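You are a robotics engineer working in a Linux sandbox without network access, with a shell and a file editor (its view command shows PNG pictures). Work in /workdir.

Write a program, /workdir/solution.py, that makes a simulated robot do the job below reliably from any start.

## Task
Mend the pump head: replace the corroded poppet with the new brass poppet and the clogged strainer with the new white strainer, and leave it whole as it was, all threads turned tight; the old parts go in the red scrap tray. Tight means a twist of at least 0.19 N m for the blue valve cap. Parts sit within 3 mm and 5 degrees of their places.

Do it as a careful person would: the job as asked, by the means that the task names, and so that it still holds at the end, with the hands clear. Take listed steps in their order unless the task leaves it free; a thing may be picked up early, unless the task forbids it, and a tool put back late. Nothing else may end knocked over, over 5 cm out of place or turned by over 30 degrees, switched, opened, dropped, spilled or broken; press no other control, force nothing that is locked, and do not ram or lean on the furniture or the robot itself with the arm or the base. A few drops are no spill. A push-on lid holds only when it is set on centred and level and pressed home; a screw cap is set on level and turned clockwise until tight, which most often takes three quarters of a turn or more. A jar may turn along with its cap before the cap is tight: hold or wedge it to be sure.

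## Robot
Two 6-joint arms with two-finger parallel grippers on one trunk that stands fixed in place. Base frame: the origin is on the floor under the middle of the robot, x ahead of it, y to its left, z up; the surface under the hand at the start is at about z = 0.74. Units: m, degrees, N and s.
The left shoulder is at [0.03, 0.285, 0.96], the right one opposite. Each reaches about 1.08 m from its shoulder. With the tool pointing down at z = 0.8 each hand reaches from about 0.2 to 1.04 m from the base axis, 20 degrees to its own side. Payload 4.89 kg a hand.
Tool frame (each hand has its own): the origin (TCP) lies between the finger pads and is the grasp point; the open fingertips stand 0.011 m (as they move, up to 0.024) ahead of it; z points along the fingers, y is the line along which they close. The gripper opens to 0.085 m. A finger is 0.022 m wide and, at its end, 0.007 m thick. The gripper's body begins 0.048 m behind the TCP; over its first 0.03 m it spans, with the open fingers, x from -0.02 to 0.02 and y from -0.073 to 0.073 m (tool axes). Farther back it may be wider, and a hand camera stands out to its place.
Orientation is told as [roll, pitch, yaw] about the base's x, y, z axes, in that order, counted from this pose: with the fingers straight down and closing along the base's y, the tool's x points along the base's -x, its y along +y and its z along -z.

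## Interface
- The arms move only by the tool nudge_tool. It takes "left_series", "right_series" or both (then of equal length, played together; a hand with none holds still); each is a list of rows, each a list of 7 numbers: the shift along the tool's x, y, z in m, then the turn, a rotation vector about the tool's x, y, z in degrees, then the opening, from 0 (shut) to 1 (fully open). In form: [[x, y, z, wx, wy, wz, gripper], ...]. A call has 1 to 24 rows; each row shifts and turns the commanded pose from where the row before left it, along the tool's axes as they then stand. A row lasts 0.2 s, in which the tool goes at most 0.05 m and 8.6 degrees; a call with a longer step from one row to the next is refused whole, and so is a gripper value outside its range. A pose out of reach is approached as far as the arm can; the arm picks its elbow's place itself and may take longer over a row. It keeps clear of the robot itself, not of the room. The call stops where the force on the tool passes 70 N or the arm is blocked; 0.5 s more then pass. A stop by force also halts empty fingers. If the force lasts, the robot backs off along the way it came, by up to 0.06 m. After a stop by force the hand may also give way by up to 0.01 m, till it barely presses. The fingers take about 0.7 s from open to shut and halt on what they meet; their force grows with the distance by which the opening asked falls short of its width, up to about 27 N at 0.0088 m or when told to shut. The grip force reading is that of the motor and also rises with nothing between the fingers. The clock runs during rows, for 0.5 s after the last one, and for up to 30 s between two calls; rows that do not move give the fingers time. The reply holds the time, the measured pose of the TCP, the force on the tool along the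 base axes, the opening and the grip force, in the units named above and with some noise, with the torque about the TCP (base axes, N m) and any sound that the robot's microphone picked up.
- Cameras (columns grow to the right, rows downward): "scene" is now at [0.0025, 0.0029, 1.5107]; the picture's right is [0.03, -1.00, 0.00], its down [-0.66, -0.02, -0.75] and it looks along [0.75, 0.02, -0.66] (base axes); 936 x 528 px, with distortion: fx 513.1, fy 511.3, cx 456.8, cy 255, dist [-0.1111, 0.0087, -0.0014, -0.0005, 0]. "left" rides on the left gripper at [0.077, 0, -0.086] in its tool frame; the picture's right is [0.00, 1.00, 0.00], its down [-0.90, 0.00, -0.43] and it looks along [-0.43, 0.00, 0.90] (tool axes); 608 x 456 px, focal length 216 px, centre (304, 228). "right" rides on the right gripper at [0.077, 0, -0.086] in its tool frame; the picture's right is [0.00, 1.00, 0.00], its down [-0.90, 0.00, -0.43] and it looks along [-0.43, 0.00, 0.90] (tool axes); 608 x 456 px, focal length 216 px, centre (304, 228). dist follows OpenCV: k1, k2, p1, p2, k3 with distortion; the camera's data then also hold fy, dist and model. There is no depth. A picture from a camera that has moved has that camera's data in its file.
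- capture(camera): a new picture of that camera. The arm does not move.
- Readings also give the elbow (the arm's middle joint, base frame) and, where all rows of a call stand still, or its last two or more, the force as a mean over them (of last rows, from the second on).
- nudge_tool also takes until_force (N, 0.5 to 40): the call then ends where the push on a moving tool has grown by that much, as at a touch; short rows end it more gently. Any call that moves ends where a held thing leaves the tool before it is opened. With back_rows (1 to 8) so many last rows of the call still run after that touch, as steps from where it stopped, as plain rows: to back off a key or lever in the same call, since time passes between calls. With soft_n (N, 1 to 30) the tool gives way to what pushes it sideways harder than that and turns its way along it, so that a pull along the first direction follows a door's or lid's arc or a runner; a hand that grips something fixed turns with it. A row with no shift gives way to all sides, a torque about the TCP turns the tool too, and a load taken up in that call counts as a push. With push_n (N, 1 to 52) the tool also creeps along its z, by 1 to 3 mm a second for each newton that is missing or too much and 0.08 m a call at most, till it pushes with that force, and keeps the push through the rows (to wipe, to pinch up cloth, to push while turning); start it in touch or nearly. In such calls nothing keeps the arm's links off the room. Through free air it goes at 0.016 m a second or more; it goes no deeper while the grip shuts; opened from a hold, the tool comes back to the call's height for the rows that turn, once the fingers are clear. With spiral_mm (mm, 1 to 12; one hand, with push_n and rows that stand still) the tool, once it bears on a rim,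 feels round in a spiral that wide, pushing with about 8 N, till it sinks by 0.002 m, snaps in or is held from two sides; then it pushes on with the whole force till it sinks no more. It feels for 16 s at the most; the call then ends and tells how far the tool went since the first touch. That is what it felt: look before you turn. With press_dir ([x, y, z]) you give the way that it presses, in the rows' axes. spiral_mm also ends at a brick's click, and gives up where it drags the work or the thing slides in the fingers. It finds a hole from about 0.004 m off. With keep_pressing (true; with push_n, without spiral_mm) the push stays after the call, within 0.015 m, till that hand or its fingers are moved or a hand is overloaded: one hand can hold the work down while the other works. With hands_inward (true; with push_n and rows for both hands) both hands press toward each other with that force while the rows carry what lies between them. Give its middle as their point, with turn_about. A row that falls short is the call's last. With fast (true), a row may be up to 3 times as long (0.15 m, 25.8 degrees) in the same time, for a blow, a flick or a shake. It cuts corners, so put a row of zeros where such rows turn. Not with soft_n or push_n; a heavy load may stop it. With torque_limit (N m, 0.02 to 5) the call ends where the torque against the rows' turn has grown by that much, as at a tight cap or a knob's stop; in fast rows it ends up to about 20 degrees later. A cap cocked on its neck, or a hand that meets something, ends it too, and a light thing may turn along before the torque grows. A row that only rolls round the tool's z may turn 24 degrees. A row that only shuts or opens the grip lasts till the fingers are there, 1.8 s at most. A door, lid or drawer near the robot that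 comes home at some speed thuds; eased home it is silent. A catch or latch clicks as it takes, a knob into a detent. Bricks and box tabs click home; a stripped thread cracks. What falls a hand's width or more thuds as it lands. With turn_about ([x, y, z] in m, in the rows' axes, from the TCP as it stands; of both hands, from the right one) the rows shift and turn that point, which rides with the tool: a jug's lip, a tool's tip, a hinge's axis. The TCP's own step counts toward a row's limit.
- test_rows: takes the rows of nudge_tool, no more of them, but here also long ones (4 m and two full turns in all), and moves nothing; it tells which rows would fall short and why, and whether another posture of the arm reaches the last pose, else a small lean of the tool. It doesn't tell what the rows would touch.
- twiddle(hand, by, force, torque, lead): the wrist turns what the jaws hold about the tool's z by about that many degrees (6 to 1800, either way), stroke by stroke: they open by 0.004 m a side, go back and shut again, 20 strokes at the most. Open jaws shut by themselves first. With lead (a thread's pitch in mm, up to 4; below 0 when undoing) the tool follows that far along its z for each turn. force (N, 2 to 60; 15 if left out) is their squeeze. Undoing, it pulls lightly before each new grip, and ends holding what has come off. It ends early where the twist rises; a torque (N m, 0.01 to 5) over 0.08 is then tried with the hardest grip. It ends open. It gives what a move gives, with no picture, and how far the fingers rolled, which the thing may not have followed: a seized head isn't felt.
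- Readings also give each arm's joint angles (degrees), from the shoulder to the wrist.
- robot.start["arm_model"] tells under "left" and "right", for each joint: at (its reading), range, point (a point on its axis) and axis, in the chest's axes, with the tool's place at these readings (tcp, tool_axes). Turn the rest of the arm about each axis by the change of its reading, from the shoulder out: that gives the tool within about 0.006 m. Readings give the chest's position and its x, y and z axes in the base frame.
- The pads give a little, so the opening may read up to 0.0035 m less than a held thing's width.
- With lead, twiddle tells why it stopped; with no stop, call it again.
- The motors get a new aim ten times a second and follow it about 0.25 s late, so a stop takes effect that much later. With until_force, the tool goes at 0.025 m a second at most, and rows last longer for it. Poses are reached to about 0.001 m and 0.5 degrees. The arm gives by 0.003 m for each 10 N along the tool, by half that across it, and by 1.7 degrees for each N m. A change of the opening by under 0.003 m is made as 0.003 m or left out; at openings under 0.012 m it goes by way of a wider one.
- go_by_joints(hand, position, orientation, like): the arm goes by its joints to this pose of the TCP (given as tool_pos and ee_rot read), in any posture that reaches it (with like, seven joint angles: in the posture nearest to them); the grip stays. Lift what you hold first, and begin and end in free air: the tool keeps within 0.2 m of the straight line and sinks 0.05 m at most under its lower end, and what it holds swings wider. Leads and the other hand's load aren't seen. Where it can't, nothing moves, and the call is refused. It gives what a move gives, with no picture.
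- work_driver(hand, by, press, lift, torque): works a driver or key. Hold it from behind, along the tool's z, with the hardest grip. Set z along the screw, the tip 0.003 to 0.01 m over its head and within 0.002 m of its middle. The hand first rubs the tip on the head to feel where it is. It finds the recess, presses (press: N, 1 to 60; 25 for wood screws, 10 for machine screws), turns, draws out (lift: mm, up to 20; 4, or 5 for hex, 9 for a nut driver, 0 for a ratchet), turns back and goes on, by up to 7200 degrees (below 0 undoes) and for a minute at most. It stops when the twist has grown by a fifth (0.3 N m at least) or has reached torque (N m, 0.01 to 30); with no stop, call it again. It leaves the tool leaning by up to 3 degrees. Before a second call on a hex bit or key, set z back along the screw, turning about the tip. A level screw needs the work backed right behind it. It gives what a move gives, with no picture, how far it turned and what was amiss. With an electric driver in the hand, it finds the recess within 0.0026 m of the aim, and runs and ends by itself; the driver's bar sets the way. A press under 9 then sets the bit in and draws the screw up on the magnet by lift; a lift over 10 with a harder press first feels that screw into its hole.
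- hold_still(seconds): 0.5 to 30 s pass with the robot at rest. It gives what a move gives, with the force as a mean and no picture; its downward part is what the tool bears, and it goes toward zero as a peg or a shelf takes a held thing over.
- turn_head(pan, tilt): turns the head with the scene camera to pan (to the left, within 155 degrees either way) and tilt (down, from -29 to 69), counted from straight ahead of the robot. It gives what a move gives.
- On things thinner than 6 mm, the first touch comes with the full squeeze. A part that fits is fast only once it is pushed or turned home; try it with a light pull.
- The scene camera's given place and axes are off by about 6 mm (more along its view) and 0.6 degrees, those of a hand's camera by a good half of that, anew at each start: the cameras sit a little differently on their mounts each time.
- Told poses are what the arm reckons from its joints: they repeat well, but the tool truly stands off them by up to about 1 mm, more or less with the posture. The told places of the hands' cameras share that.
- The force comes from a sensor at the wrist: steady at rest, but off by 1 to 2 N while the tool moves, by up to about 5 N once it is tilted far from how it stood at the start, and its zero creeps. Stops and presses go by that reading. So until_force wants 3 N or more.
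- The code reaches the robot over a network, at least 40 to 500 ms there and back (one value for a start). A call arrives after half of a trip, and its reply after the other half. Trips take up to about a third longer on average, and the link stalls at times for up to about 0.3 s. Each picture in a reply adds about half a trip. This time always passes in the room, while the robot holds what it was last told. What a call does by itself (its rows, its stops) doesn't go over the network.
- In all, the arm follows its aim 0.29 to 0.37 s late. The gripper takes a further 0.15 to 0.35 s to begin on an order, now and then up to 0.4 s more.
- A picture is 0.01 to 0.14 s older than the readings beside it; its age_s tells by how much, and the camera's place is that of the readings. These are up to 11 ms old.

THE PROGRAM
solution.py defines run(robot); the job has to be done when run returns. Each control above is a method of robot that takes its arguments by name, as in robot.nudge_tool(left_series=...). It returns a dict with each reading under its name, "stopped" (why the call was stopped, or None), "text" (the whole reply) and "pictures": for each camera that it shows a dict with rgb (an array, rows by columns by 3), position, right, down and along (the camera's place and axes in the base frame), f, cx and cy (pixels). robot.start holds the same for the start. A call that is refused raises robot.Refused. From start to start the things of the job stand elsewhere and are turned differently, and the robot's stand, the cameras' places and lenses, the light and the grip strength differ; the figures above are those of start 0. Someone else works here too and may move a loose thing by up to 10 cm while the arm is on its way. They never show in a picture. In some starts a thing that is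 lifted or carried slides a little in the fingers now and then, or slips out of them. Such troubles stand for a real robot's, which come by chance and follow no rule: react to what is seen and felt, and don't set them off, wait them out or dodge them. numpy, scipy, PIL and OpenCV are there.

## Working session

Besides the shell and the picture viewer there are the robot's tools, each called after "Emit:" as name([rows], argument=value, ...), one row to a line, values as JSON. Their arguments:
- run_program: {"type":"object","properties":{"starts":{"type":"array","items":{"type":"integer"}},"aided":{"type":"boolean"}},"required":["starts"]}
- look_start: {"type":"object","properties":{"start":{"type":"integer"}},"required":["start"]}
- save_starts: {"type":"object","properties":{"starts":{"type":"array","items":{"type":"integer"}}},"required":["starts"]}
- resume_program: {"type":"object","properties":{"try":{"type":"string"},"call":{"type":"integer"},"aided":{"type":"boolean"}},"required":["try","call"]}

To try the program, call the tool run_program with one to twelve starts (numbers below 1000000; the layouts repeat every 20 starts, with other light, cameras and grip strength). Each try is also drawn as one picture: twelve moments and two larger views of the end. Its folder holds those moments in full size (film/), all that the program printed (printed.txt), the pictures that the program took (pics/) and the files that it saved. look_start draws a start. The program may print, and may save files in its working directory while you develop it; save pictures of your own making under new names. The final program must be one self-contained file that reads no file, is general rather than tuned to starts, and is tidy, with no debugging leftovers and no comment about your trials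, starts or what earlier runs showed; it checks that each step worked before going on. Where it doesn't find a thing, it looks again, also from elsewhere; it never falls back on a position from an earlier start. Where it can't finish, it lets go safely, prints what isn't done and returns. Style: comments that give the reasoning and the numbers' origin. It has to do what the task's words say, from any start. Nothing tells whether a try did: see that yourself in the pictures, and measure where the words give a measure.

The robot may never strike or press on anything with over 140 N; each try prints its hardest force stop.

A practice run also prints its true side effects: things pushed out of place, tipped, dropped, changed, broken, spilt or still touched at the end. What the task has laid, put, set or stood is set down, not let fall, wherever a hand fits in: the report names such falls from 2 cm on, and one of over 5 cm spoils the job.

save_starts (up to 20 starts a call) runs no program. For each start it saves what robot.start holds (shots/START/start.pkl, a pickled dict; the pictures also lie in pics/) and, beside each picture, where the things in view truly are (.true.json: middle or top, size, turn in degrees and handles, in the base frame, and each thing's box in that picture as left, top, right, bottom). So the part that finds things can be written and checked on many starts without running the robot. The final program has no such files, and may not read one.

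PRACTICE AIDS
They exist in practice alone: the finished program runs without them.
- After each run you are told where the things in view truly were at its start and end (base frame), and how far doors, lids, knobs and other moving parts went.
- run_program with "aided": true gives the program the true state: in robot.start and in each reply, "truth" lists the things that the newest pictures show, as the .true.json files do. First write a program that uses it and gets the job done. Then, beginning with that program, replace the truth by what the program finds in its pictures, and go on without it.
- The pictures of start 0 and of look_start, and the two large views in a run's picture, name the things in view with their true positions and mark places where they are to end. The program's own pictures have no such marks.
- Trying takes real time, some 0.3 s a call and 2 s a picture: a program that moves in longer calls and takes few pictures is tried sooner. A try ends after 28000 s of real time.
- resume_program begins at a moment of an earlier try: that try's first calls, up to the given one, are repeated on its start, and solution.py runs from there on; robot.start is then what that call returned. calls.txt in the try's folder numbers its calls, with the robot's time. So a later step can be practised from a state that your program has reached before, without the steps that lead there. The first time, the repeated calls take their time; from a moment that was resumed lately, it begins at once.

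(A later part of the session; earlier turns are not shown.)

```bash
cd /workdir; grep -h "^TOUCH" runs/00[89]*/printed.txt | awk '{n=$NF; $NF=""; a[$0]=a[$0]" "n*1000} END{for(k in a) print k, a[k]}'; tail -32 runs/009_start10/printed.txt | cut -c1-170; python - <<'E'
import pickle,glob,numpy as np
for r in sorted(glob.glob('/workdir/runs/00[89]*')):
    l=[x for x in open(r+'/printed.txt') if x.startswith('leaflet')]; print(r[-8:],l[0].strip()[:170])
E
```

```text
TOUCH valve spring   0.1 0.1 0.2 -0.2 0.6 -0.2 -0.1 -0.2 -0.1 -0.1 -0.2 -0.1 0 -0.6 -0.5 0 0.2 -0.4 0 0.5 0.5 -0.5
TOUCH brass poppet   0.3 3.5 0.1 0.1 0.4 0.3 -0.2 3.1 0.2 4.9 3.3 5.1 0.1 4.5
TOUCH corroded poppet   0.2 0.2 0 -0.1 -0.1 -0.6 0.2 0.4 0.2 0.6 19.5 0.2 0.2 -0.2 0.6
TOUCH white strainer   0.2 0.4 0 0.6 0.5 0.3 0.5 0 -0.1 3.9 0.2 4.9 3 0.2 -0.5 -0.2
TOUCH blue valve cap   -0.2 0.3 -0.7 0.3 -0.5 0 -0.1 0.1 -0.7 0.3 -0.2 0.4 0.3 0.7 0.5 0.4 0.1 0.4 -0.1 0.8 -0.1 -0.1
TOUCH clogged strainer   -0.1 0.4 0.8 -0.5 -0.3 0.8 -1.1 -0.3 0.1 -0.3 -0.1 0.1 0.5 -0.5 0.5
  334.4 right cmd [ 8.410e-01 -1.000e-04  8.933e-01] got [0.8404, 0.0004, 0.8919] [0.1, 0.1, -140.2] F [0.6, 0.3, 2.0] Tz 0.06 op 0.0579 41.6 
TURNED 290.00008094879854 870.0002428463956
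SHOT right screw blue valve cap vis True ([0.84, 0.0, 0.882], 'tilt', 0, 'yaw', -160.0) rel [-0.6  0.   9.9]
  336.0 right cmd [ 8.410e-01 -1.000e-04  8.933e-01] got [0.8405, 0.0004, 0.8907] [0.1, 0.1, -140.2] F [-0.1, 0.2, -0.2] Tz 0.01 op 0.0749 0.0 
  339.6 right cmd [ 8.410e-01 -1.000e-04  8.933e-01] got [0.8405, 0.0002, 0.891] [0.2, 0.0, 149.8] F [-0.2, 0.1, -0.6] Tz 0.02 op 0.0749 0.0 
  341.7 right cmd [ 8.410e-01 -1.000e-04  8.933e-01] got [0.8405, -0.0, 0.891] [0.3, 0.0, 149.7] F [-0.2, 0.2, -0.7] Tz -0.01 op 0.0576 41.6 
  346.0 right cmd [ 8.410e-01 -1.000e-04  8.917e-01] got [0.8393, 0.0006, 0.89] [0.2, 0.3, -44.5] F [-1.4, -0.3, 0.0] Tz -0.18 op 0.0576 41.1 ['stopped in row 19 (right h
TURNED 194.50108528543552 1064.501328131831
SHOT right screw blue valve cap vis True ([0.84, 0.0, 0.881], 'tilt', 0, 'yaw', 6.0) rel [-1.  0.  9.]
  347.7 right cmd [8.393e-01 6.000e-04 8.900e-01] got [0.8393, 0.0006, 0.89] [0.2, 0.3, -44.5] F [-0.7, 0.0, -0.5] Tz -0.18 op 0.0576 40.8 
  348.6 right cmd [8.393e-01 6.000e-04 8.900e-01] got [0.8393, 0.0006, 0.89] [0.2, 0.3, -44.6] F [-0.5, 0.0, -0.7] Tz 0.21 op 0.0576 41.0 
  349.9 right cmd [8.393e-01 6.000e-04 8.900e-01] got [0.8393, 0.0006, 0.89] [0.2, 0.3, -44.8] F [-0.2, 0.2, -0.7] Tz 0.2 op 0.0576 41.9 
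  350.9 right cmd [8.393e-01 6.000e-04 8.900e-01] got [0.8393, 0.0006, 0.89] [0.2, 0.3, -45.7] F [0.3, 0.2, -0.3] Tz 0.2 op 0.0576 41.5 
  352.2 right cmd [8.393e-01 6.000e-04 8.900e-01] got [0.8393, 0.0006, 0.8899] [0.2, 0.3, -45.7] F [0.0, -0.1, -0.7] Tz 0.19 op 0.0576 41.2 
  353.1 right cmd [8.393e-01 6.000e-04 8.900e-01] got [0.8393, 0.0006, 0.8899] [0.2, 0.3, -46.9] F [0.2, 0.1, -0.3] Tz 0.22 op 0.0576 41.4 
  354.5 right cmd [8.393e-01 6.000e-04 8.900e-01] got [0.8393, 0.0006, 0.8899] [0.3, 0.3, -46.9] F [-0.4, 0.0, -0.4] Tz 0.2 op 0.0576 41.1 
  355.4 right cmd [8.393e-01 6.000e-04 8.900e-01] got [0.8393, 0.0006, 0.8899] [0.3, 0.3, -47.7] F [-0.2, 0.0, -0.4] Tz 0.24 op 0.0576 41.0 
  356.8 right cmd [8.393e-01 6.000e-04 8.900e-01] got [0.8393, 0.0006, 0.8899] [0.3, 0.3, -47.8] F [-0.4, -0.1, -0.6] Tz 0.24 op 0.0576 41.0 
  357.7 right cmd [8.393e-01 6.000e-04 8.900e-01] got [0.8393, 0.0007, 0.8899] [0.3, 0.2, -48.9] F [0.0, -0.3, -0.2] Tz 0.24 op 0.0576 41.6 
  359.1 right cmd [8.393e-01 6.000e-04 8.900e-01] got [0.8393, 0.0007, 0.8899] [0.3, 0.2, -48.9] F [-0.2, -0.3, -0.4] Tz 0.25 op 0.0576 41.1 
  360.0 right cmd [8.393e-01 6.000e-04 8.900e-01] got [0.8393, 0.0007, 0.8899] [0.3, 0.2, -49.5] F [-0.2, 0.0, -0.2] Tz 0.26 op 0.0576 41.0 
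  361.3 right cmd [8.393e-01 6.000e-04 8.900e-01] got [0.8393, 0.0007, 0.8899] [0.3, 0.2, -49.5] F [-0.1, -0.4, -0.2] Tz 0.25 op 0.0576 42.3 
  362.4 right cmd [8.393e-01 6.000e-04 8.900e-01] got [0.8393, 0.0007, 0.8899] [0.3, 0.2, -50.7] F [-0.3, 0.3, 0.1] Tz 0.27 op 0.0576 41.3 
  363.8 right cmd [8.393e-01 6.000e-04 8.900e-01] got [0.8393, 0.0007, 0.8899] [0.3, 0.2, -50.8] F [-0.3, 0.5, -0.1] Tz 0.23 op 0.0576 41.4 
  364.7 right cmd [8.393e-01 6.000e-04 8.900e-01] got [0.8393, 0.0007, 0.8899] [0.3, 0.2, -51.7] F [-2.7, -1.0, -0.5] Tz 0.29 op 0.0576 41.2 
  366.1 right cmd [8.393e-01 6.000e-04 8.900e-01] got [0.8393, 0.0007, 0.8898] [0.3, 0.2, -52.3] F [0.2, 0.2, -0.2] Tz 0.01 op 0.0851 0.1 
  367.2 right cmd [8.393e-01 6.000e-04 9.400e-01] got [0.8396, 0.0008, 0.9389] [0.3, 0.2, -52.3] F [-0.4, 0.3, -0.4] Tz 0.0 op 0.0851 0.1 
  368.5 right cmd [8.393e-01 6.000e-04 9.400e-01] got [0.84, 0.0009, 0.9396] [0.4, 0.1, 0.4] F [0.0, 0.3, -0.5] Tz 0.0 op 0.0851 0.1 
SHOT right done blue valve cap vis True ([0.84, 0.0, 0.881], 'tilt', 0, 'yaw', -1.0) rel [-0.1 -1.3 58.6]
  373.8 right cmd [ 0.5  -0.42  1.  ] got [0.5017, -0.4206, 1.0011] [-0.1, 0.0, 0.2] F [0.0, 0.6, -0.4] Tz 0.01 op 0.0851 0.1 
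DONE
leaflet {'name': 'leaflet', 'centre': [1.158, -0.029, 0.873], 'size': [0.42, 0.193, 0.265], 'yaw': -79.0, 'tilt': 0, 'foot_top_z': [0.74, 1.005]}
8_start1 leaflet {'name': 'leaflet', 'centre': [1.139, 0.149, 0.873], 'size': [0.42, 0.193, 0.265], 'yaw': -104.0, 'tilt': 0, 'foot_top_z': [0.74, 1.005]}
8_start6 leaflet {'name': 'leaflet', 'centre': [1.123, -0.072, 0.873], 'size': [0.42, 0.193, 0.265], 'yaw': -74.0, 'tilt': 0, 'foot_top_z': [0.74, 1.005]}
8_start9 leaflet {'name': 'leaflet', 'centre': [1.146, -0.132, 0.873], 'size': [0.42, 0.193, 0.265], 'yaw': -77.0, 'tilt': 0, 'foot_top_z': [0.74, 1.005]}
_start10 leaflet {'name': 'leaflet', 'centre': [1.158, -0.029, 0.873], 'size': [0.42, 0.193, 0.265], 'yaw': -79.0, 'tilt': 0, 'foot_top_z': [0.74, 1.005]}
_start12 leaflet {'name': 'leaflet', 'centre': [1.053, -0.223, 0.873], 'size': [0.42, 0.193, 0.265], 'yaw': -91.0, 'tilt': 0, 'foot_top_z': [0.74, 1.005]}
9_start2 leaflet {'name': 'leaflet', 'centre': [1.174, 0.276, 0.873], 'size': [0.42, 0.193, 0.265], 'yaw': -84.0, 'tilt': 0, 'foot_top_z': [0.74, 1.005]}
9_start3 leaflet {'name': 'leaflet', 'centre': [1.165, 0.174, 0.873], 'size': [0.42, 0.193, 0.265], 'yaw': -82.0, 'tilt': 0, 'foot_top_z': [0.74, 1.005]}
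9_start4 leaflet {'name': 'leaflet', 'centre': [1.152, -0.147, 0.873], 'size': [0.42, 0.193, 0.265], 'yaw': -104.0, 'tilt': 0, 'foot_top_z': [0.74, 1.005]}
9_start5 leaflet {'name': 'leaflet', 'centre': [1.123, 0.168, 0.873], 'size': [0.42, 0.193, 0.265], 'yaw': -80.0, 'tilt': 0, 'foot_top_z': [0.74, 1.005]}
9_start7 leaflet {'name': 'leaflet', 'centre': [1.181, 0.064, 0.873], 'size': [0.42, 0.193, 0.265], 'yaw': -76.0, 'tilt': 0, 'foot_top_z': [0.74, 1.005]}
9_start8 leaflet {'name': 'leaflet', 'centre': [1.098, 0.123, 0.873], 'size': [0.42, 0.193, 0.265], 'yaw': -85.0, 'tilt': 0, 'foot_top_z': [0.74, 1.005]}
```

Create /workdir/dev/sol.py:
```python
"""Mend the pump head.

Under its blue cap the pump holds the strainer, and inside that a spring on the
stem of the poppet.  The program unscrews the cap, takes these three out, puts
the two old parts in the scrap tray, fits the new poppet, the spring and the
new strainer, and screws the cap tight.

Things are found by laying their known outline and colour over a picture.  A
loose thing may be moved at any time, so it is looked at again right before it
is gripped.  Whether a part is held, seated or tight is felt: by the opening of
the fingers, by the height at which something is touched, and by the torque.

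Units are m, degrees and N; positions are in the base frame unless noted.
Sizes of the parts and of the pump are measured on them; those of the gripper
and the cameras are the robot's own figures.
"""
import itertools

import cv2
import numpy as np
from scipy.spatial.transform import Rotation

UP = np.array([0.0, 0.0, 1.0])
BENCH = 0.74                # height of the bench top
PUMP_TALL = 0.165           # from the bench to the top of the tight cap
WELL = 0.053                # from the top of the tight cap down to the floor of the well
NECK = 0.010                # from that floor up to the rim of the neck
PITCH = 0.002               # of the cap's thread, which is three turns long

FULL = 0.085                # widest opening of the fingers
STROKE = (-140.0, 150.0)    # yaws between which the wrist turns, 10 or more short of its stops
MARGIN = 0.012              # room kept to everything while travelling
HOVER = 0.06                # looks are taken from this far over the grip: above any part
TOUCH = 4.0                 # a touch, safely over the 3 N that the wrist can tell
SLIDE = 0.028               # a part can't have slid farther down the pads and still be held
TIGHT = 0.33                # N m: the 0.19 asked for, and ample allowance for the wrist's error

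CAMERA = np.array([0.077, 0.0, -0.086])     # the hand camera's nominal place, tool frame
CAMERA_AXES = np.array([[0.0, 1.0, 0.0], [-0.9022, 0.0, -0.4313], [-0.4313, 0.0, 0.9022]])


class Stuck(Exception):
    """The job can't go on."""


class Slipped(Exception):
    """What was held has left the fingers."""


# ---------------------------------------------------------------- geometry

def grid(*axes):
    """Every combination of the given values, one in each row."""
    return np.stack(np.meshgrid(*axes), -1).reshape(-1, len(axes)).astype(float)


def unit(vectors):
    return vectors / np.maximum(np.linalg.norm(vectors, axis=-1, keepdims=True), 1e-9)


def apart(a, b):
    """Distance as seen from above."""
    return np.hypot(a[..., 0] - b[..., 0], a[..., 1] - b[..., 1])


def heading(angle):
    """The level direction at this angle from the base's x."""
    angle = np.radians(angle)
    return np.stack([np.cos(angle), np.sin(angle), np.zeros_like(angle)], -1)


def wrap(angle):
    return (angle + 180) % 360 - 180


def from_rpy(rpy):
    """The tool's axes, as columns, from the robot's roll, pitch and yaw."""
    return Rotation.from_euler('xyz', rpy, degrees=True).as_matrix() @ np.diag([-1.0, 1.0, -1.0])


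def tool_axes(yaw=0.0, lean=0.0):
    """Fingers down, leant about their closing line (over 0 lowers the camera), then yawed."""
    return from_rpy([0.0, -lean, yaw])


def yaw_lean(rot):
    yaw = np.degrees(np.arctan2(-rot[0, 1], rot[1, 1]))
    return yaw, np.degrees(np.arctan2(rot[:, 2] @ heading(yaw), -rot[2, 2]))


def tip_reach(opening):
    """How far the fingertips stand ahead of the TCP: their linkage swings in an arc."""
    return 0.024 - 0.013 * (opening / FULL) ** 2.6


def room(balls, blocks):
    """The least gap between balls (x, y, z, radius) and blocks that stand on the floor.

    A block is (x, y, heading, half length, half width, rounding, height of its top).
    """
    offset = balls[:, None, :2] - blocks[:, :2]
    local = (offset[..., 0] + 1j * offset[..., 1]) * np.exp(-1j * np.radians(blocks[:, 2]))
    beside = np.hypot(np.maximum(abs(local.real) - blocks[:, 3], 0),
                      np.maximum(abs(local.imag) - blocks[:, 4], 0)) - blocks[:, 5]
    above = balls[:, 2:3] - blocks[:, 6]
    return (np.hypot(np.maximum(beside, 0), np.maximum(above, 0)) - balls[:, 3:]).min()


def climb(score, start, span):
    """Best (score, point) near start, on a grid that shrinks to 1/20 of span."""
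    span = np.array(span, float)
    steps = grid(*[np.linspace(-s, s, 5) if s else [0] for s in span])
    for shrink in 0.6 ** np.arange(7):
        points = start + steps * shrink
        scores = score(points)
        start = points[scores.argmax()]
    return scores.max(), start


# ---------------------------------------------------------------- seeing

class View:
    """A picture, prepared for matching, and where it was taken from.

    Pixels are complex numbers: column + 1j * row.
    """

    def __init__(self, picture, place=None, axes=None):
        self.picture = picture
        self.place = np.array(picture['position']) if place is None else place
        self.axes = np.array([picture[k] for k in ('right', 'down', 'along')]) if axes is None else axes
        rgb = picture['rgb'].astype(np.float32)

        # Edges: the squared gradient keeps an edge's direction and drops its sign.  Divided by
        # the contrast around it, it is alike in shadow and light; the 5 keeps the grain down.
        smooth = cv2.GaussianBlur(rgb, (0, 0), 1.3)
        slope = (cv2.Scharr(smooth, -1, 1, 0) + 1j * cv2.Scharr(smooth, -1, 0, 1)) / 32
        edges = (slope ** 2).sum(2) / (cv2.GaussianBlur((abs(slope) ** 2).sum(2), (0, 0), 3) + 5)
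        edges /= np.sqrt(np.maximum(abs(edges), 1e-6))
        self.edges = np.dstack([edges.real, edges.imag]).astype(np.float32)

        # Busy: near 1 where fine detail is well over the 1.5 % of the bench's own mottling.
        fine, coarse = (cv2.GaussianBlur(rgb.mean(2), (0, 0), blur) for blur in (0.8, 2))
        detail = cv2.GaussianBlur((fine - coarse) ** 2, (0, 0), 1.2) / (coarse + 40) ** 2
        self.busy = detail / (detail + 0.015 ** 2)

        # Tint: log(red / green) and log(blue / green), less the cast that the grey bench shows.
        log = np.log(cv2.GaussianBlur(rgb, (0, 0), 0.8) + 8)
        self.tint = log[..., [0, 2]] - log[..., [1]]
        bench = self.pixels(grid(np.arange(0.6, 1.0, 0.01), np.arange(-0.6, 0.6, 0.01), [BENCH]))
        lit = bench[self.sample(rgb, bench).min(1) > 45]
        if len(lit):
            self.tint -= np.median(self.sample(self.tint, lit), 0)

    def pixels(self, points):
        local = (points - self.place) @ self.axes.T
        depth = np.maximum(local[..., 2], 0.01)
        x, y = local[..., 0] / depth, local[..., 1] / depth
        if 'dist' in self.picture:
            k1, k2, p1, p2, k3 = self.picture['dist']
            r2 = np.minimum(x * x + y * y, 2)       # far outside the picture the model folds back
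            bulge = 1 + r2 * (k1 + r2 * (k2 + r2 * k3))
            x, y = (x * bulge + 2 * p1 * x * y + p2 * (r2 + 2 * x * x),
                    y * bulge + 2 * p2 * x * y + p1 * (r2 + 2 * y * y))
        f, cx, cy = (self.picture[k] for k in ('f', 'cx', 'cy'))
        return cx - 0.5 + f * x + 1j * (cy - 0.5 + self.picture.get('fy', f) * y)

    def shows(self, points):
        rows, columns = self.busy.shape
        px = self.pixels(points)
        return (px.real > 0) & (px.real < columns) & (px.imag > 0) & (px.imag < rows)

    @staticmethod
    def sample(image, px):
        """The image's values at these pixels; 0 outside it."""
        chunks = np.array_split(px.reshape(len(px), -1), 1 + len(px) // 30000)  # OpenCV's limit
        values = [cv2.remap(image, c.real.astype(np.float32), c.imag.astype(np.float32),
                            cv2.INTER_LINEAR) for c in chunks]
        return np.concatenate(values).reshape(px.shape + image.shape[2:])

    def follows(self, lines):
        """How well edges follow the lines [guess, line, point, xyz]: 0 by chance, 1 well."""
        px = self.pixels(lines)
        step = np.diff(px, axis=-1)
        edges = self.sample(self.edges, px[..., 1:] - step / 2)
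        length = np.maximum(abs(step), 1e-6)
        across = -step ** 2 / length
        return (edges[..., 0] * across.real + edges[..., 1] * across.imag).sum((1, 2)) / length.sum((1, 2))

    def likeness(self, points, tint):
        """How well the points [guess, point, xyz] have the tint (two means, two spreads)."""
        off = (self.sample(self.tint, self.pixels(points)) - tint[:2]) / tint[2:]
        return np.exp(-0.5 * (off ** 2).sum(-1)).mean(1)


def camera_place(picture):
    """(score, place in the tool frame) of a hand camera, from the fully open fingertips.

    The camera sits some 3 mm off its nominal place, more than the fits allow.  Its turn is off
    too, but that matters little near the fingertips, where the parts are measured.
    """
    inner, outer = FULL / 2, FULL / 2 + 0.007
    edges = [((0.011, outer, 0.001), (0.011, outer, 0.006)),            # the back of the finger
             ((0.0098, inner + 0.001, 0.0098), (0.0098, outer - 0.001, 0.0098)),    # its round corner
             ((0.007, inner, 0.011), (-0.007, inner, 0.011)),           # the end of the pad
             ((-0.011, inner, 0.007), (-0.011, inner, -0.007)),         # its far side
             ((-0.011, inner, -0.007), (-0.011, inner, -0.020))]
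    finger = np.array([np.linspace(a, b, 9) for a, b in edges])
    fingers = np.concatenate([finger, finger * [1, -1, 1]])
    view = View(picture, CAMERA, CAMERA_AXES)
    # Shifts are counted across and along the line of sight, as the latter shows least.
    sight = unit(-CAMERA)
    ways = np.array([[0, 1, 0], np.cross(sight, [0, 1, 0]), sight])

    def score(shifts):
        return view.follows(fingers - (shifts @ ways)[:, None, None])

    steps = np.linspace(-0.009, 0.009, 19)
    shifts = grid(steps, steps, steps[::3])
    best, shift = climb(score, shifts[score(shifts).argmax()], [0.001, 0.001, 0.003])
    return best, CAMERA + shift @ ways


class Thing:
    """Something to be found.  Its pose is (x, y, height of what it rests on, heading, tilt)."""

    step = 0.004        # of the search grid; a match fades over about as much
    attitudes = [(0, 0)]
    pose = None

    def find(self, view, points, attitudes=None):
        """The best (score, pose) at or near these points; (0, None) if none is in view."""
        points = points[view.shows(points)]
        if len(points):
            points = points[self.promising(view, points)]
        if not len(points):
            return 0.0, None
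        poses = np.concatenate([np.c_[points, np.tile(attitude, (len(points), 1))]
                                for attitude in attitudes or self.attitudes])
        scores = np.concatenate([self.score(view, some, 5)
                                 for some in np.array_split(poses, 1 + len(poses) // 3000)])
        fits = []
        for _ in range(4):      # the coarse grid may rank the true peak below a few others
            pose = poses[scores.argmax()]
            span = [self.step, self.step, 0, self.turn_span(pose), 0]
            fits.append(climb(lambda some: self.score(view, some, 11), pose, span))
            scores[(apart(poses, pose) < 3 * self.step) & (poses[:, 4] == pose[4])] = -1
        return max(fits, key=lambda fit: fit[0])

    def around(self, centre, reach):
        """The search grid on the bench, up to reach (one value, or x and y) from centre."""
        x, y = (np.arange(-r, r + 1e-6, self.step) for r in np.broadcast_to(reach, 2))
        return grid(centre[0] + x, centre[1] + y, [BENCH])


class Fixture(Thing):
    """The tray or the leaflet: a four-cornered outline, and the blocks to keep clear of."""

    step = 0.008
    attitudes = [(angle, 0) for angle in range(-42, 43, 6)]

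    def __init__(self, name, corners, tint, blocks, enough):
        self.name, self.corners, self.enough = name, np.array(corners), enough
        self.tint, self.own_blocks = np.array(tint), np.array(blocks)

    @staticmethod
    def placed(points, poses):
        """Points [point, xyz] of its own frame, at each of the poses."""
        turned = (points[:, 0] + 1j * points[:, 1]) * np.exp(1j * np.radians(poses[:, 3:4]))
        heights = np.broadcast_to(points[:, 2], turned.shape)
        return poses[:, None, :3] + np.stack([turned.real, turned.imag, heights], -1)

    def promising(self, view, points):
        return np.ones(len(points), bool)

    def turn_span(self, pose):
        return 4

    def score(self, view, poses, count):
        rim = np.linspace(self.corners, np.roll(self.corners, 1, 0), 2 * count, axis=1).reshape(-1, 3)
        lines = self.placed(rim, poses).reshape(len(poses), 4, -1, 3)
        inside = self.placed(0.9 * rim[::2] + 0.1 * rim.mean(0), poses)
        return view.follows(lines) * np.sqrt(view.likeness(inside, self.tint))

    def blocks(self):
        middles = self.placed(self.own_blocks, self.pose[None])[0]
        return [(x, y, self.pose[3], half_x, half_y, 0, top)
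                for (x, y, top), (half_x, half_y) in zip(middles, self.own_blocks[:, 3:])]


class Part(Thing):
    """A round part: cylinders (radius, from, to) along its axis, counted from its foot."""

    def __init__(self, name, cylinders, tint, enough, width, hold, seat, lying=90):
        self.name, self.cylinders, self.tint = name, cylinders, np.array(tint)
        self.enough = enough    # the score from which a match is believed
        self.width = width      # between the pads
        self.hold = hold        # the TCP's height over its foot when it is gripped standing
        self.seat = seat        # the height of its foot over the floor of the pump's well
        self.radius, self.height = cylinders[0][0], cylinders[-1][2]
        self.attitudes = [(0, 0)] + [(angle, lying) for angle in range(-180, 180, 15)]
        self.gap = min(FULL, width + 0.024)     # the opening with which it is approached
        self.place = None       # 'pump', 'bench', 'tray' or 'hand'; None if unknown

    def ends(self, poses):
        """The foot and the axis at these poses."""
        tilt = np.radians(poses[..., 4:])
        level = heading(poses[..., 3]) * np.sin(tilt)
        return poses[..., :3] + UP * self.radius * np.sin(tilt) - level * self.height / 2, level + UP * np.cos(tilt)

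    def rings(self, view, poses):
        """For each pose the camera's distance from the axis, its height along it, and a function
        that gives points by radius, height and angle (0 toward the camera)."""
        foot, axis = self.ends(poses)
        along = ((view.place - foot) * axis).sum(1, keepdims=True)
        beside = view.place - foot - along * axis
        front = unit(beside)
        side = np.cross(axis, front)

        def points(radius, height, angle):
            return (foot[:, None] + np.asarray(height)[..., None] * axis[:, None]
                    + radius * np.cos(angle)[..., None] * front[:, None]
                    + radius * np.sin(angle)[..., None] * side[:, None])

        return np.linalg.norm(beside, axis=1, keepdims=True), along, points

    def promising(self, view, points):
        return view.likeness((points + UP * self.radius)[:, None], self.tint) > 0.05

    def turn_span(self, pose):
        return 10 if pose[4] else 0

    def score(self, view, poses, count):
        distance, along, points = self.rings(view, poses)
        sweep = np.linspace(-1, 1, count)
        lines, skin = [], []
        for radius, low, high in self.cylinders:
            seen = np.arccos(radius / np.maximum(distance, radius))     # half the side that shows
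            for end, faces in ((low, along < low), (high, along > high)):
                lines += [points(radius, end, seen * sweep),
                          points(radius, end, np.pi + (np.pi - seen) * sweep * faces)]
            lines += [points(radius, np.linspace(low, high, count), way * seen + 0 * sweep) for way in (-1, 1)]
            skin += [points(radius, z, np.array([-0.7, 0, 0.7])) for z in np.linspace(low, high, 5)[1:-1]]
        outline = view.follows(np.stack(lines, 1))
        return self.shape(view, poses, outline) * np.sqrt(view.likeness(np.concatenate(skin, 1), self.tint))

    def shape(self, view, poses, outline):
        return outline

    def blocks(self):
        x, y, floor, angle, tilt = self.pose
        if tilt:
            return [(x, y, angle, self.height / 2, self.radius, 0, floor + 2 * self.radius)]
        return [(x, y, 0, 0, 0, self.radius, floor + self.height)]


class Spring(Part):
    """Bright wire has the bench's grey and a ragged outline, but is busy where the bench is calm."""

    def promising(self, view, points):
        return view.sample(view.busy, view.pixels(points + UP * self.radius)) > 0.2

    def shape(self, view, poses, outline):
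        points = self.rings(view, poses)[2]
        angles = np.arange(6) * np.pi / 3
        coils = np.concatenate([points(0.7 * self.radius, z, angles)
                                for z in np.linspace(0.008, self.height, 4)], 1)
        # The surroundings: a ring of pixels round both ends, 4 px clear of the blurred outline.
        foot, axis = self.ends(poses)
        low, high = view.pixels(foot), view.pixels(foot + axis * self.height)
        scale = view.picture['f'] / ((foot + axis * self.height / 2 - view.place) @ view.axes[2])
        out = (1.25 * self.radius * scale + 4) * np.exp(1j * np.angle(high - low))
        fan = out[:, None] * np.exp(1j * np.linspace(-np.pi / 2, np.pi / 2, 7))
        ring = np.c_[high[:, None] + fan, low[:, None] - fan, ((low + high) / 2)[:, None] + fan[:, [0, -1]]]
        busy = view.sample(view.busy, view.pixels(coils)).mean(1) - view.sample(view.busy, ring).mean(1)
        return 0.4 * outline + 0.8 * busy


# ---------------------------------------------------------------- moving

class Arm:
    """One arm.  The robot takes relative moves, so the commanded pose is kept track of here."""

    def __init__(self, robot, name):
        self.robot, self.name, self.reply = robot, name, robot.start
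        self.side = 1 if name == 'left' else -1
        self.base = np.add(robot.start['arm_model'][name]['point'][0], robot.start['chest position'])
        self.pos, self.rot = self.measured()
        self.gap = FULL
        self.camera = CAMERA
        self.load = self.load_foot = self.load_axis = None      # what it holds, in the tool frame

    def read(self, key):
        return self.reply[f'{self.name}_{key}']

    def measured(self):
        return np.array(self.read('tool_pos')), from_rpy(self.read('ee_rot'))

    def picture(self):
        return self.robot.capture(camera=self.name)['pictures'][self.name]

    def look(self):
        pos, rot = self.measured()
        return View(self.picture(), pos + rot @ self.camera, CAMERA_AXES @ rot.T)

    def wrist(self, pos, rot):
        """Where the forearm ends at this pose.  The lengths are those of the arm's model: 0.242
        from the TCP to the last bend, 0.134 across and 0.1 along the plane of the arm."""
        bend = pos - 0.242 * rot[:, 2]
        out = bend - self.base
        swing = np.arctan2(out[1], out[0]) + self.side * np.arcsin(min(1, 0.134 / np.hypot(*out[:2])))
        across = heading(np.degrees(swing) + 90)
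        return bend - across * (out @ across) - 0.1 * unit(np.cross(rot[:, 2], across))

    def spare(self, pos, rot):
        """How much farther the arm, 0.817 from shoulder to wrist, could stretch at this pose."""
        return 0.817 - np.linalg.norm(self.wrist(pos, rot) - self.base)

    def balls(self, pos, rot, gap):
        """Balls (x, y, z, radius) that cover the fingers, the gripper, its camera and the wrist."""
        half = gap / 2
        balls = [(0, 0, -0.075, 0.03), (0, 0, -0.11, 0.042), (0, 0, -0.15, 0.042), (0, 0, -0.2, 0.05),
                 (0, 0, -0.25, 0.06), (0.077, 0, -0.095, 0.03)]
        for way in (-1, 1):
            balls += [(0, way * (half + 0.002), tip_reach(gap) - 0.012, 0.012),
                      (0, way * (half + 0.01), -0.015, 0.017),
                      (0, way * (half + 0.06) / 2, -0.04, 0.02), (0, way * 0.053, -0.065, 0.022)]
        balls = np.array(balls)
        return np.vstack([np.c_[pos + balls[:, :3] @ rot.T, balls[:, 3]], [*self.wrist(pos, rot), 0.065]])

    def load_points(self, pos, rot):
        """The middles and rims of both ends of the held part, as balls without size."""
        angles = np.arange(8)[:, None] * np.pi / 4
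        rim = np.cos(angles) * [0, 1, 0] + np.sin(angles) * np.cross(self.load_axis, [0, 1, 0])
        points = [self.load_foot + self.load_axis * z + radius * np.vstack([rim, [0, 0, 0]])
                  for radius, z in ((self.load.radius, 0), (self.load.cylinders[-1][0], self.load.height))]
        return np.c_[pos + np.concatenate(points) @ rot.T, np.zeros(18)]

    def send(self, rows, **options):
        """Play rows (shift, turn).  False if they were cut short; Slipped if the load is gone."""
        series = [[*map(float, row), self.gap / FULL] for row in rows]
        self.reply = self.robot.nudge_tool(**{f'{self.name}_series': series}, **options)
        whole = not self.reply['stopped'] and 'out of reach' not in self.reply['text']
        if not whole or 'push_n' in options:
            self.pos, self.rot = self.measured()
        if self.load and self.read('opening') < self.gap + 0.003:
            raise Slipped
        return whole

    def play(self, poses, **options):
        """One row to each pose (pos, rot) in turn, in calls of at most 24 rows."""
        for first in range(0, len(poses), 24):
            rows = []
            for pos, rot in poses[first:first + 24]:
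                turn = Rotation.from_matrix(self.rot.T @ rot).as_rotvec(degrees=True)
                rows.append([*(self.rot.T @ (pos - self.pos)), *turn])
                self.pos, self.rot = pos, rot
            if not self.send(rows, **options):
                return False
        return True

    def go(self, way, step=0.04, **options):
        """Straight from pose to pose, in rows within the robot's limits, then come to rest."""
        poses = [(self.pos, self.rot)]
        for pos, rot in way:
            from_pos, from_rot = poses[-1]
            turn = Rotation.from_matrix(from_rot.T @ rot).as_rotvec(degrees=True)
            count = 1 + int(max(np.linalg.norm(pos - from_pos) / step, np.linalg.norm(turn) / 8))
            poses += [(from_pos + (pos - from_pos) * share,
                       from_rot @ Rotation.from_rotvec(turn * share, degrees=True).as_matrix())
                      for share in np.arange(1, count + 1) / count]
        return self.play(poses[1:] + poses[-1:], **options)

    def rise(self, by, step=0.015, **options):
        return self.go([(self.pos + UP * by, self.rot)], step, **options)

    def feel_down(self, lowest):
        """Sink slowly.  The TCP's height where something is touched, None if nothing is."""
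        if self.rise(lowest - self.pos[2], 0.003, until_force=TOUCH):
            return None
        return self.measured()[0][2]

    def settle(self, pos):
        """Correct the hand's place by its readings, to the half millimetre that the arm allows."""
        for _ in range(3):
            error = pos - self.measured()[0]
            error[abs(error) < 0.00055] = 0
            if not error.any():
                break
            self.go([(self.pos + error, self.rot)])
        self.pos = pos

    def grip(self, gap):
        self.gap = max(0.0, gap)
        self.play([(self.pos, self.rot)])

    def roll_to(self, yaw, pitch=0.0, step=22, **options):
        """Turn about the upright tool's axis, following a right-hand thread of this pitch."""
        by = yaw - yaw_lean(self.rot)[0]
        count = 1 + int(abs(by) / step)
        poses = [(self.pos + UP * pitch * angle / 360,
                  self.rot @ Rotation.from_euler('z', -angle, degrees=True).as_matrix())
                 for angle in by * np.arange(1, count + 1) / count]
        return self.play(poses + poses[-1:], **options)


# ---------------------------------------------------------------- the job

class Job:
    def __init__(self, robot):
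        self.robot = robot
        self.arms = [Arm(robot, 'right'), Arm(robot, 'left')]
        self.main = None        # the arm that works on the pump
        self.well = None        # the middle of the floor of the pump's well
        self.cap_touch = None   # the TCP's height when the shut fingers touch the tight cap

        # Tints are those of the parts' colours, with spreads that cover shade and shine.  The
        # parts are held near their tops, so that the fingertips stay above the pump's neck.
        strainer = [(0.0197, 0.0005, 0.047)]
        poppet = [(0.0115, 0, 0.009), (0.0058, 0.011, 0.04)]    # lying, its thin end droops by 10
        self.cap = Part('valve cap', [(0.0283, 0.006, 0.049)], (-0.42, 0.16, 0.22, 0.12), 0.5,
                        width=0.0575, hold=0.036, seat=NECK)
        self.old_strainer = Part('clogged strainer', strainer, (0.25, -0.3, 0.2, 0.14), 0.5,
                                 width=0.04, hold=0.04, seat=0)
        self.new_strainer = Part('white strainer', strainer, (0, 0, 0.1, 0.1), 0.75,
                                 width=0.04, hold=0.04, seat=0)
        self.spring = Spring('spring', [(0.0092, 0.001, 0.032)], (0, 0, 0.1, 0.1), 0.68,
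                             width=0.019, hold=0.031, seat=0.01)
        self.old_poppet = Part('corroded poppet', poppet, (-0.25, -0.2, 0.15, 0.12), 0.4,
                               width=0.012, hold=0.04, seat=0, lying=100)
        self.new_poppet = Part('brass poppet', poppet, (0.17, -0.55, 0.14, 0.28), 0.4,
                               width=0.012, hold=0.04, seat=0, lying=100)
        self.parts = [self.cap, self.old_strainer, self.spring, self.old_poppet,
                      self.new_poppet, self.new_strainer]
        for part in self.parts[:4]:
            part.place = 'pump'

        # The tray is 0.12 by 0.17 by 0.035 and stands in the way with its four walls.  The
        # leaflet is a tent 0.193 deep, 0.42 wide and 0.265 high, taken as three steps.
        self.tray = Fixture('scrap tray', grid([-0.059, 0.059], [-0.084, 0.084], [0.035])[[0, 1, 3, 2]],
                            (0.9, 0, 0.45, 0.15),
                            [(x, 0, 0.035, 0.004, 0.085) for x in (-0.056, 0.056)]
                            + [(0, y, 0.035, 0.06, 0.004) for y in (-0.081, 0.081)], 0.3)
        self.leaflet = Fixture('leaflet', [(-0.095, -0.21, 0), (-0.095, 0.21, 0), (0, 0.21, 0.265), (0, -0.21, 0.265)],
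                               (0, 0, 0.2, 0.2),
                               [(0, 0, 0.088 * n, 0.032 * (4 - n), 0.21) for n in (1, 2, 3)], 0.5)

    # ------------------------------------------------------------ keeping clear

    def stack_top(self):
        inside = [part.seat + part.height for part in self.parts if part.place == 'pump']
        return self.well[2] + max([NECK] + inside)

    def blocks(self, without=None):
        """All that stands on the bench, as far as it is known."""
        x, y = self.well[:2]
        blocks = [(x, y, 0, 0, 0, 0.032, self.stack_top()),         # neck
                  (x, y, 0, 0, 0, 0.043, BENCH + 0.075),            # body
                  (x, y, 0, 0.033, 0.092, 0, BENCH + 0.075),        # flanges
                  (x, y, 0, 0.058, 0.102, 0, BENCH + 0.012)]        # plate
        loose = [part for part in self.parts if part.place in ('bench', 'tray') and part is not without]
        for thing in loose + [self.tray, self.leaflet]:
            if thing.pose is not None:
                blocks += thing.blocks()
        return np.array(blocks)

    def travel(self, arm, pos, rot, gap=None):
        """Go there as low as the things on the way allow, so that nothing can fall far."""
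        for other in self.arms:
            if other is not arm:
                self.park(other)
        self.cross(arm, pos, rot, arm.gap if gap is None else gap)

    def cross(self, arm, pos, rot, gap):
        blocks = np.vstack([self.blocks(), (0, 0, 0, 2, 2, 0, BENCH)])
        start, end = np.array(yaw_lean(arm.rot)), np.array(yaw_lean(rot))
        count = 1 + int(max(np.linalg.norm(pos - arm.pos) / 0.025, np.linalg.norm(end - start) / 7))
        points = np.linspace(arm.pos, pos, count + 1)
        rots = [tool_axes(*angles) for angles in np.linspace(start, end, count + 1)]
        floors = np.zeros(count + 1)
        for i, (point, axes) in enumerate(zip(points, rots)):
            for _ in range(80):
                balls = np.vstack([arm.balls(point, axes, width) for width in (gap, arm.gap)])
                if arm.load:    # it may hang lower than it was gripped
                    balls = np.vstack([balls, arm.load_points(point - UP * 0.01, axes)])
                if room(balls, blocks) < MARGIN:
                    point[2] = floors[i] = point[2] + 0.003
                elif arm.spare(point, axes) < 0 and 0 < i < count:
                    point += 0.004 * unit((arm.base - point) * [1, 1, 0])
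                else:
                    break
        # Rise a step before an obstacle and sink a step after it.
        points[:, 2] = [max(point[2], *floors[max(0, i - 1):i + 2]) for i, point in enumerate(points)]
        arm.gap = gap
        way = list(zip(points, rots))[0 if floors[:2].any() else 1:]
        if floors[-2] and not floors[-1]:
            way.append((pos, rot))
        if not arm.go(way, 0.045, **({} if arm.load else {})) and np.linalg.norm(arm.pos - pos) > 0.02:
            raise Stuck(f'the {arm.name} arm was held up on its way')

    def park(self, arm):
        """Out of the other arm's and the head camera's way, in front of the bench."""
        home = np.array([0.5, 0.42 * arm.side, 1.0])
        if np.linalg.norm(arm.pos - home) > 0.01:
            if self.well is None:   # nothing is known yet, but the hands begin above everything
                arm.go([(home, tool_axes())])
            else:
                self.cross(arm, home, tool_axes(), arm.gap)

    # ------------------------------------------------------------ looking

    def head_views(self):
        for arm in self.arms:
            self.park(arm)
        for pan in (None, 20, -20):
            if pan is not None:
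                self.robot.turn_head(pan=pan, tilt=42)
            yield View(self.robot.capture(camera='scene')['pictures']['scene'])

    def view_over(self, point, yaw=0.0):
        """A look at the bench from 0.2 m over this point, or as near to it as a hand gets."""
        pos, rot = np.array([point[0], point[1], BENCH + 0.2]), tool_axes(yaw)
        arm = max(self.arms, key=lambda arm: arm.spare(pos, rot))
        while arm.spare(pos + UP * 0.02, rot) < 0.005:
            pos += 0.01 * unit((arm.base - pos) * [1, 1, 0])
        self.travel(arm, pos, rot, FULL)
        return arm.look()

    def views(self, last):
        """Pictures from ever more places, beginning where the thing was last."""
        if last is not None:
            for yaw in (0, 70, -70):
                yield self.view_over(last, yaw)
        yield from itertools.islice(self.head_views(), 1)
        for x, y in grid([0.02, -0.14], [0.45, 0.2, -0.2, -0.45]):
            yield self.view_over(self.well + [x, y, 0])

    def spot(self, thing, view, centre, reach):
        """Look for a thing near centre and note where it is.  False if it isn't seen."""
        points = thing.around(centre, reach)
        offset = abs(points - self.well)
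        points = points[(offset[:, 0] > 0.045) | (offset[:, 1] > 0.097)]    # not inside the pump
        for place in self.mirages.get(thing, []):
            points = points[apart(points, place) > 0.02]
        score, pose = thing.find(view, points)
        if score < thing.enough:
            return False
        thing.pose = pose
        if thing is not self.tray:
            thing.place = 'tray' if self.in_tray(pose) else 'bench'
        return True

    def search(self, thing):
        """Find a thing anywhere on the bench, which ends 0.25 m in front of the pump."""
        for view in self.views(thing.pose):
            if self.spot(thing, view, self.well, (0.25, 0.6)):
                return
        raise Stuck(f'the {thing.name} is nowhere to be seen')

    def in_tray(self, point):
        if self.tray.pose is None:
            return False
        offset = point[:3] - self.tray.pose[:3]
        return abs(offset @ heading(self.tray.pose[3])) < 0.053 and abs(offset @ heading(self.tray.pose[3] + 90)) < 0.078

    def find_cameras(self):
        for arm in self.arms:
            self.park(arm)
            # Three backgrounds, as something dark behind a fingertip may spoil one picture.
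            fits = []
            for yaw in (25, -25, 0):
                arm.roll_to(yaw)
                fits.append(camera_place(arm.picture()))
            if max(score for score, _ in fits) < 0.7:
                raise Stuck(f'the {arm.name} camera does not show the fingertips')
            arm.camera = np.median([place for _, place in fits], 0)

    def find_pump(self):
        """The pump is found by its cap, the tray and the leaflet by the way."""
        cap, on_pump = self.cap, UP * (PUMP_TALL - self.cap.height)
        for view in self.head_views():
            score, pose = cap.find(view, cap.around((0.82, 0), (0.2, 0.4)) + on_pump, [(0, 0)])
            if score > 0.7:
                break
        else:
            raise Stuck('the pump is nowhere to be seen')
        self.well = np.array([pose[0], pose[1], BENCH + PUMP_TALL - WELL])
        score, pose = self.leaflet.find(view, self.leaflet.around(self.well + [0.3, 0, 0], (0.2, 0.45)))
        if score > self.leaflet.enough:
            self.leaflet.pose = pose
        for thing in (self.tray, self.new_poppet, self.new_strainer):
            self.spot(thing, view, self.well, (0.25, 0.6))

        # The head camera is good to 2 cm only.  A hand looks from well above, then from close by
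        # and from three sides, so that what is left of its camera's error cancels.
        close = self.well + UP * (WELL + 0.03)
        self.main = arm = max(self.arms, key=lambda arm: arm.spare(close, tool_axes()) - 0.01 * arm.side)
        fixes = []
        for offset, yaw, reach in (((-0.06, 0, 0.065), 0, 0.06), ((0, 0, 0), -120, 0.012),
                                   ((0, 0, 0), 120, 0.012), ((0, 0, 0), 0, 0.012)):
            self.travel(arm, self.well + UP * (WELL + 0.03) + offset, tool_axes(yaw), FULL)
            view = arm.look()
            score, pose = cap.find(view, cap.around(self.well, reach) + on_pump, [(0, 0)])
            if score < cap.enough:
                raise Stuck('the cap is not where the head camera saw it')
            if not any(offset):
                fixes.append((pose[:3], arm.rot))
            else:
                self.well[:2] = pose[:2]
        self.well[:2] = np.mean([pos for pos, _ in fixes], 0)[:2]
        arm.camera = arm.camera - np.mean([(pos - self.well) @ rot for pos, rot in fixes], 0) * [1, 1, 0]

        self.cap_touch = self.feel_top(self.well[2] + WELL)
        if self.cap_touch is None:
            raise Stuck('the cap is not at the height where it was seen')
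        self.well[2] = self.cap_touch - tip_reach(0) - WELL

    def feel_top(self, top):
        """The TCP's height when the shut fingers touch the pump's topmost part, expected at top."""
        arm = self.main
        above = np.array([*self.well[:2], top + tip_reach(0) + 0.016])
        self.travel(arm, above, tool_axes())
        arm.grip(0)
        arm.settle(above)
        height = arm.feel_down(above[2] - 0.024)
        arm.rise(above[2] - arm.pos[2])
        return height

    # ------------------------------------------------------------ taking

    def grip_point(self, part, rot):
        """Where the TCP goes to take a part off the bench."""
        foot, axis = part.ends(part.pose)
        if not part.pose[4]:
            return foot + UP * part.hold
        # Lying: across the middle of its last cylinder, with the fingertips just off the bench.
        middle = foot + axis * np.mean(part.cylinders[-1][1:])
        lowest = part.pose[2] + 0.001 - tip_reach(part.width) * rot[2, 2] + 0.011 * abs(rot[2, 0])
        return middle + rot[:, 2] * max(lowest - middle[2], 0.005) / rot[2, 2]

    @staticmethod
    def upright_lean(axis):
        """The lean at which a part with this axis (tool frame) stands; None if it is too much.

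        Near the bench the camera limits the lean to 26 one way, the gripper's body to 78 the other.
        """
        lean = np.degrees(np.arctan2(-axis[0], -axis[2]))
        return lean if -78 < lean < 27 else None

    def best_grasp(self, part, wanted):
        """The (arm, rot) to take a part off the bench with; the wanted arm and no lean if possible."""
        blocks, axis = self.blocks(part), part.ends(part.pose)[1]
        if part.pose[4]:
            yaws = np.clip(wrap(part.pose[3] + np.array([0, 180])), -150, 179)
            angles = grid(yaws, [26, 12, 0, -12, -26])
        else:
            angles = grid(np.arange(-135, 136, 15), [0, 8, 14, 20, 26, -12, -24])
        options = []
        for arm, (yaw, lean) in itertools.product(self.arms, angles):
            rot = tool_axes(yaw, lean)
            pos = self.grip_point(part, rot)
            gap = room(arm.balls(pos, rot, part.gap), blocks)
            if gap < 0.003 or min(arm.spare(pos, rot), arm.spare(pos + UP * (HOVER + 0.01), rot)) < 0.003:
                continue
            # A cost of 100 is one more set-down on the way.
            stands_at = self.upright_lean(axis @ rot)
            cost = 0.1 * abs(yaw) + abs(lean) + 1500 * max(0, 0.02 - gap)
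            cost += 200 if stands_at is None else 100 if arm is not wanted or abs(stands_at) > 1 else 0
            options.append((cost, arm, rot))
        if not options:
            raise Stuck(f'no hand can get at the {part.name}')
        return min(options, key=lambda option: option[0])[1:]

    def take_from_bench(self, part, wanted):
        """The arm that now holds the part; None if the part was not where it was thought to be."""
        arm, rot = self.best_grasp(part, wanted)
        self.travel(arm, self.grip_point(part, rot) + UP * HOVER, rot, part.gap)
        if not self.still_there(part, arm, 0.012):
            return None
        pos = self.grip_point(part, rot)
        aimed = part.pose
        arm.go([(pos + UP * (HOVER - 0.015), rot)])
        arm.settle(pos + UP * (HOVER - 0.015))
        if arm.go([(pos, rot)], 0.008, until_force=6) and self.still_there(part, arm, 0.006):
            part.pose = aimed       # seen from above, clear of the fingers and their shadow
            if self.close_on(part, arm, *part.ends(aimed)):
                arm.rise(0.04)
                return arm
        arm.rise(pos[2] + HOVER - arm.pos[2])
        return None

    def still_there(self, part, arm, within):
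        """Look at the part again.  False, and its place is put right, if it isn't as noted."""
        before = part.pose
        if not self.spot(part, arm.look(), before, 0.13):       # someone may move it by 0.1
            self.mirages.setdefault(part, []).append(before)
            part.place = None
            return False
        turned = abs(wrap(part.pose[3] - before[3])) if before[4] else 0
        return apart(part.pose, before) < within and part.pose[4] == before[4] and turned < 15

    def close_on(self, part, arm, foot, axis):
        """Grip the part at full force, which takes 9 mm more than its width.  False if it's missed."""
        arm.grip(part.width - 0.009 if part.width > 0.02 else 0)
        if abs(arm.read('opening') - part.width) > 0.003:
            arm.grip(part.gap)
            return False
        pos, rot = arm.measured()[0], arm.rot
        # The pads have centred it between them.
        arm.load, arm.load_foot = part, (foot - pos) @ rot * [1, 0, 1]
        arm.load_axis = unit(axis @ rot * [1, 0, 1])
        part.place = 'hand'
        self.mirages.pop(part, None)
        return True

    def over_pump(self, height, gap, yaw=0.0):
        """Bring the open fingers down round the pump's axis, the TCP to this height."""
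        arm = self.main
        above = np.array([*self.well[:2], self.stack_top() + 0.038])
        self.travel(arm, above, tool_axes(yaw), gap)
        arm.settle(above)
        return arm.rise(height - above[2], 0.008, until_force=6)

    def take_from_pump(self, part):
        """The arm that now holds the part; None if the part is not in its seat."""
        arm, foot = self.main, self.well + UP * part.seat
        if not (self.over_pump(foot[2] + part.hold, part.gap) and self.close_on(part, arm, foot, UP)):
            arm.rise(0.04)
            part.place, part.pose = None, np.array([*self.well[:2], BENCH, 0, 0])
            return None
        if not self.lift_out():
            raise Stuck(f'the {part.name} does not come out of the pump')
        return arm

    def lift_out(self):
        """Draw the held part clear of the pump, without forcing it."""
        arm = self.main
        foot = arm.pos + arm.rot @ arm.load_foot
        return arm.rise(self.stack_top() + MARGIN + 0.01 - foot[2], 0.005, until_force=12)

    # ------------------------------------------------------------ putting down

    def best_landing(self, arm, points, angles, cost):
        """The (pos, rot) that puts the load on one of the points most cheaply; None if none can.

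        cost takes the point and the room round the load, and may give None to rule it out.
        """
        blocks, options = self.blocks(), []
        for yaw, lean in angles:
            rot = tool_axes(yaw, lean)
            hanging = arm.load_points(np.zeros(3), rot)[:, :3]
            under = np.array([*hanging[:, :2].mean(0), hanging[:, 2].min()])
            for point in points:
                pos = point - under
                if min(arm.spare(pos, rot), arm.spare(pos + UP * HOVER, rot)) < 0.005:
                    continue
                price = cost(point, room(arm.load_points(pos, rot), blocks))
                gap = -1 if price is None else room(arm.balls(pos, rot, arm.load.gap), blocks)
                if gap > 0.004:
                    options.append((price + 0.0005 * abs(yaw) + 5 * max(0, 0.015 - gap), pos, rot))
        return min(options, key=lambda option: option[0])[1:] if options else None

    def bench_landing(self, arm, next_arm, toward):
        """A free place near the pump, where next_arm can take the load upright from above."""
        lean = self.upright_lean(arm.load_axis)
        if lean is None:    # it stays lying, with its top toward the robot, as the next grasp needs it
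            angles = [(0 if arm.load_axis[0] > 0 else 179, yaw_lean(arm.rot)[1])]
        else:
            angles = [(yaw, lean) for yaw in ((0,) if lean > -30 else (-60, -30, 30, 60))]

        def cost(point, free):
            if free < 0.04 or next_arm.spare(point + UP * 0.12, tool_axes()) < 0.01:
                return None
            return apart(point, toward) - 2 * min(free, 0.07) + 0.5 * max(0, self.well[0] - 0.1 - point[0])

        # No nearer than 0.08 m to the bench's front edge.
        points = grid(self.well[0] + np.arange(-0.17, 0.05, 0.02), self.well[1] + np.arange(-0.4, 0.41, 0.02), [BENCH])
        landing = self.best_landing(arm, points, angles, cost)
        if landing is None:
            raise Stuck(f'there is no room to put the {arm.load.name} down')
        return landing

    def tray_landing(self, arm):
        """The roomiest place on the tray's floor, 4 mm above the bench."""
        points = Fixture.placed(grid([-0.015, 0, 0.015], np.arange(-0.045, 0.046, 0.015), [0.004]), self.tray.pose[None])[0]
        ends = Fixture.placed(grid([0], [-0.035, 0.035], [0]), self.tray.pose[None])[0]
        angles = [(self.tray.pose[3] + turn, yaw_lean(arm.rot)[1]) for turn in (0, -90, 90)]
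        return self.best_landing(arm, points, angles, lambda point, free:
                                 None if free < 0.008 else apart(ends, point).min() - min(free, 0.02))

    def set_down(self, arm, choose):
        """Put the load down where choose says, once a look from above shows nothing has changed."""
        part = arm.load
        for _ in range(3):
            landing = choose()
            if landing is None:
                return False
            pos, rot = landing
            self.travel(arm, pos + UP * HOVER, rot)
            view, moved = arm.look(), False
            for thing in [self.tray] + [other for other in self.parts if other.place == 'bench']:
                before = thing.pose
                if apart(before, pos) < 0.2 and self.spot(thing, view, before, 0.13):
                    moved |= apart(thing.pose, before) > 0.008
            if not moved:
                break
        arm.go([(pos + UP * SLIDE, rot)], 0.01, until_force=TOUCH)
        if arm.feel_down(pos[2] - 0.012) is None:
            raise Stuck(f'nothing bears the {part.name} where the bench should be')
        foot = arm.pos + arm.rot @ arm.load_foot
        self.release(arm)
        part.place, part.pose = None, np.array([*foot[:2], BENCH, 0, 0])
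        self.spot(part, arm.look(), foot, 0.13)
        return True

    @staticmethod
    def release(arm):
        """Open, and draw the fingers back along themselves until they are above any part."""
        gap, arm.load = arm.load.gap, None
        arm.grip(gap)
        back = -0.03 * arm.rot[:, 2] if abs(yaw_lean(arm.rot)[1]) > 30 else 0
        arm.go([(arm.pos + back, arm.rot), (arm.pos + back + UP * 0.05, arm.rot)], 0.02)

    def insert(self, aside):
        """Lower the held part into its seat.  False, with the part lifted out, if it won't go home.

        It is not let go before it is home: on the rim of the seat, 6 mm higher, it would topple.
        """
        arm, rot = self.main, tool_axes()
        part = arm.load
        home = self.well + UP * part.seat - rot @ arm.load_foot
        above = home + [aside, 0, self.stack_top() + MARGIN + 0.012 - self.well[2] - part.seat]
        self.travel(arm, above, rot)
        arm.settle(above)
        height = arm.feel_down(home[2] - 0.008)
        if height is not None and 0.0015 < height - home[2] < 0.012:
            arm.send(np.zeros((3, 6)), spiral_mm=4, push_n=8)
            height = arm.pos[2]
        if height is None or height - home[2] > 0.003:
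            if not self.lift_out():
                raise Stuck(f'the {part.name} is jammed in the pump')
            return False
        self.release(arm)
        part.place = 'pump'
        return True

    # ------------------------------------------------------------ steps

    def carry(self, part, goal):
        """Bring a part to the 'bench', the 'tray' or the 'pump', by way of the bench if need be.

        Setting it down and taking it anew serves to pass it to the other arm, to stand it up, and
        to get it square in the fingers again after it has slid.
        """
        misses = itertools.cycle((0, 0.002, -0.002))    # the camera is least sure of its x
        for _ in range(14):
            if part.place is None:
                self.search(part)
            if part.place == goal and (goal != 'pump' or self.seated(part)):
                return
            if part.place is None:
                continue
            toward = self.tray.pose if goal == 'tray' else self.well
            last = self.main
            if goal == 'tray':
                last = max(self.arms, key=lambda arm: arm.spare(toward[:3], tool_axes()))
            try:
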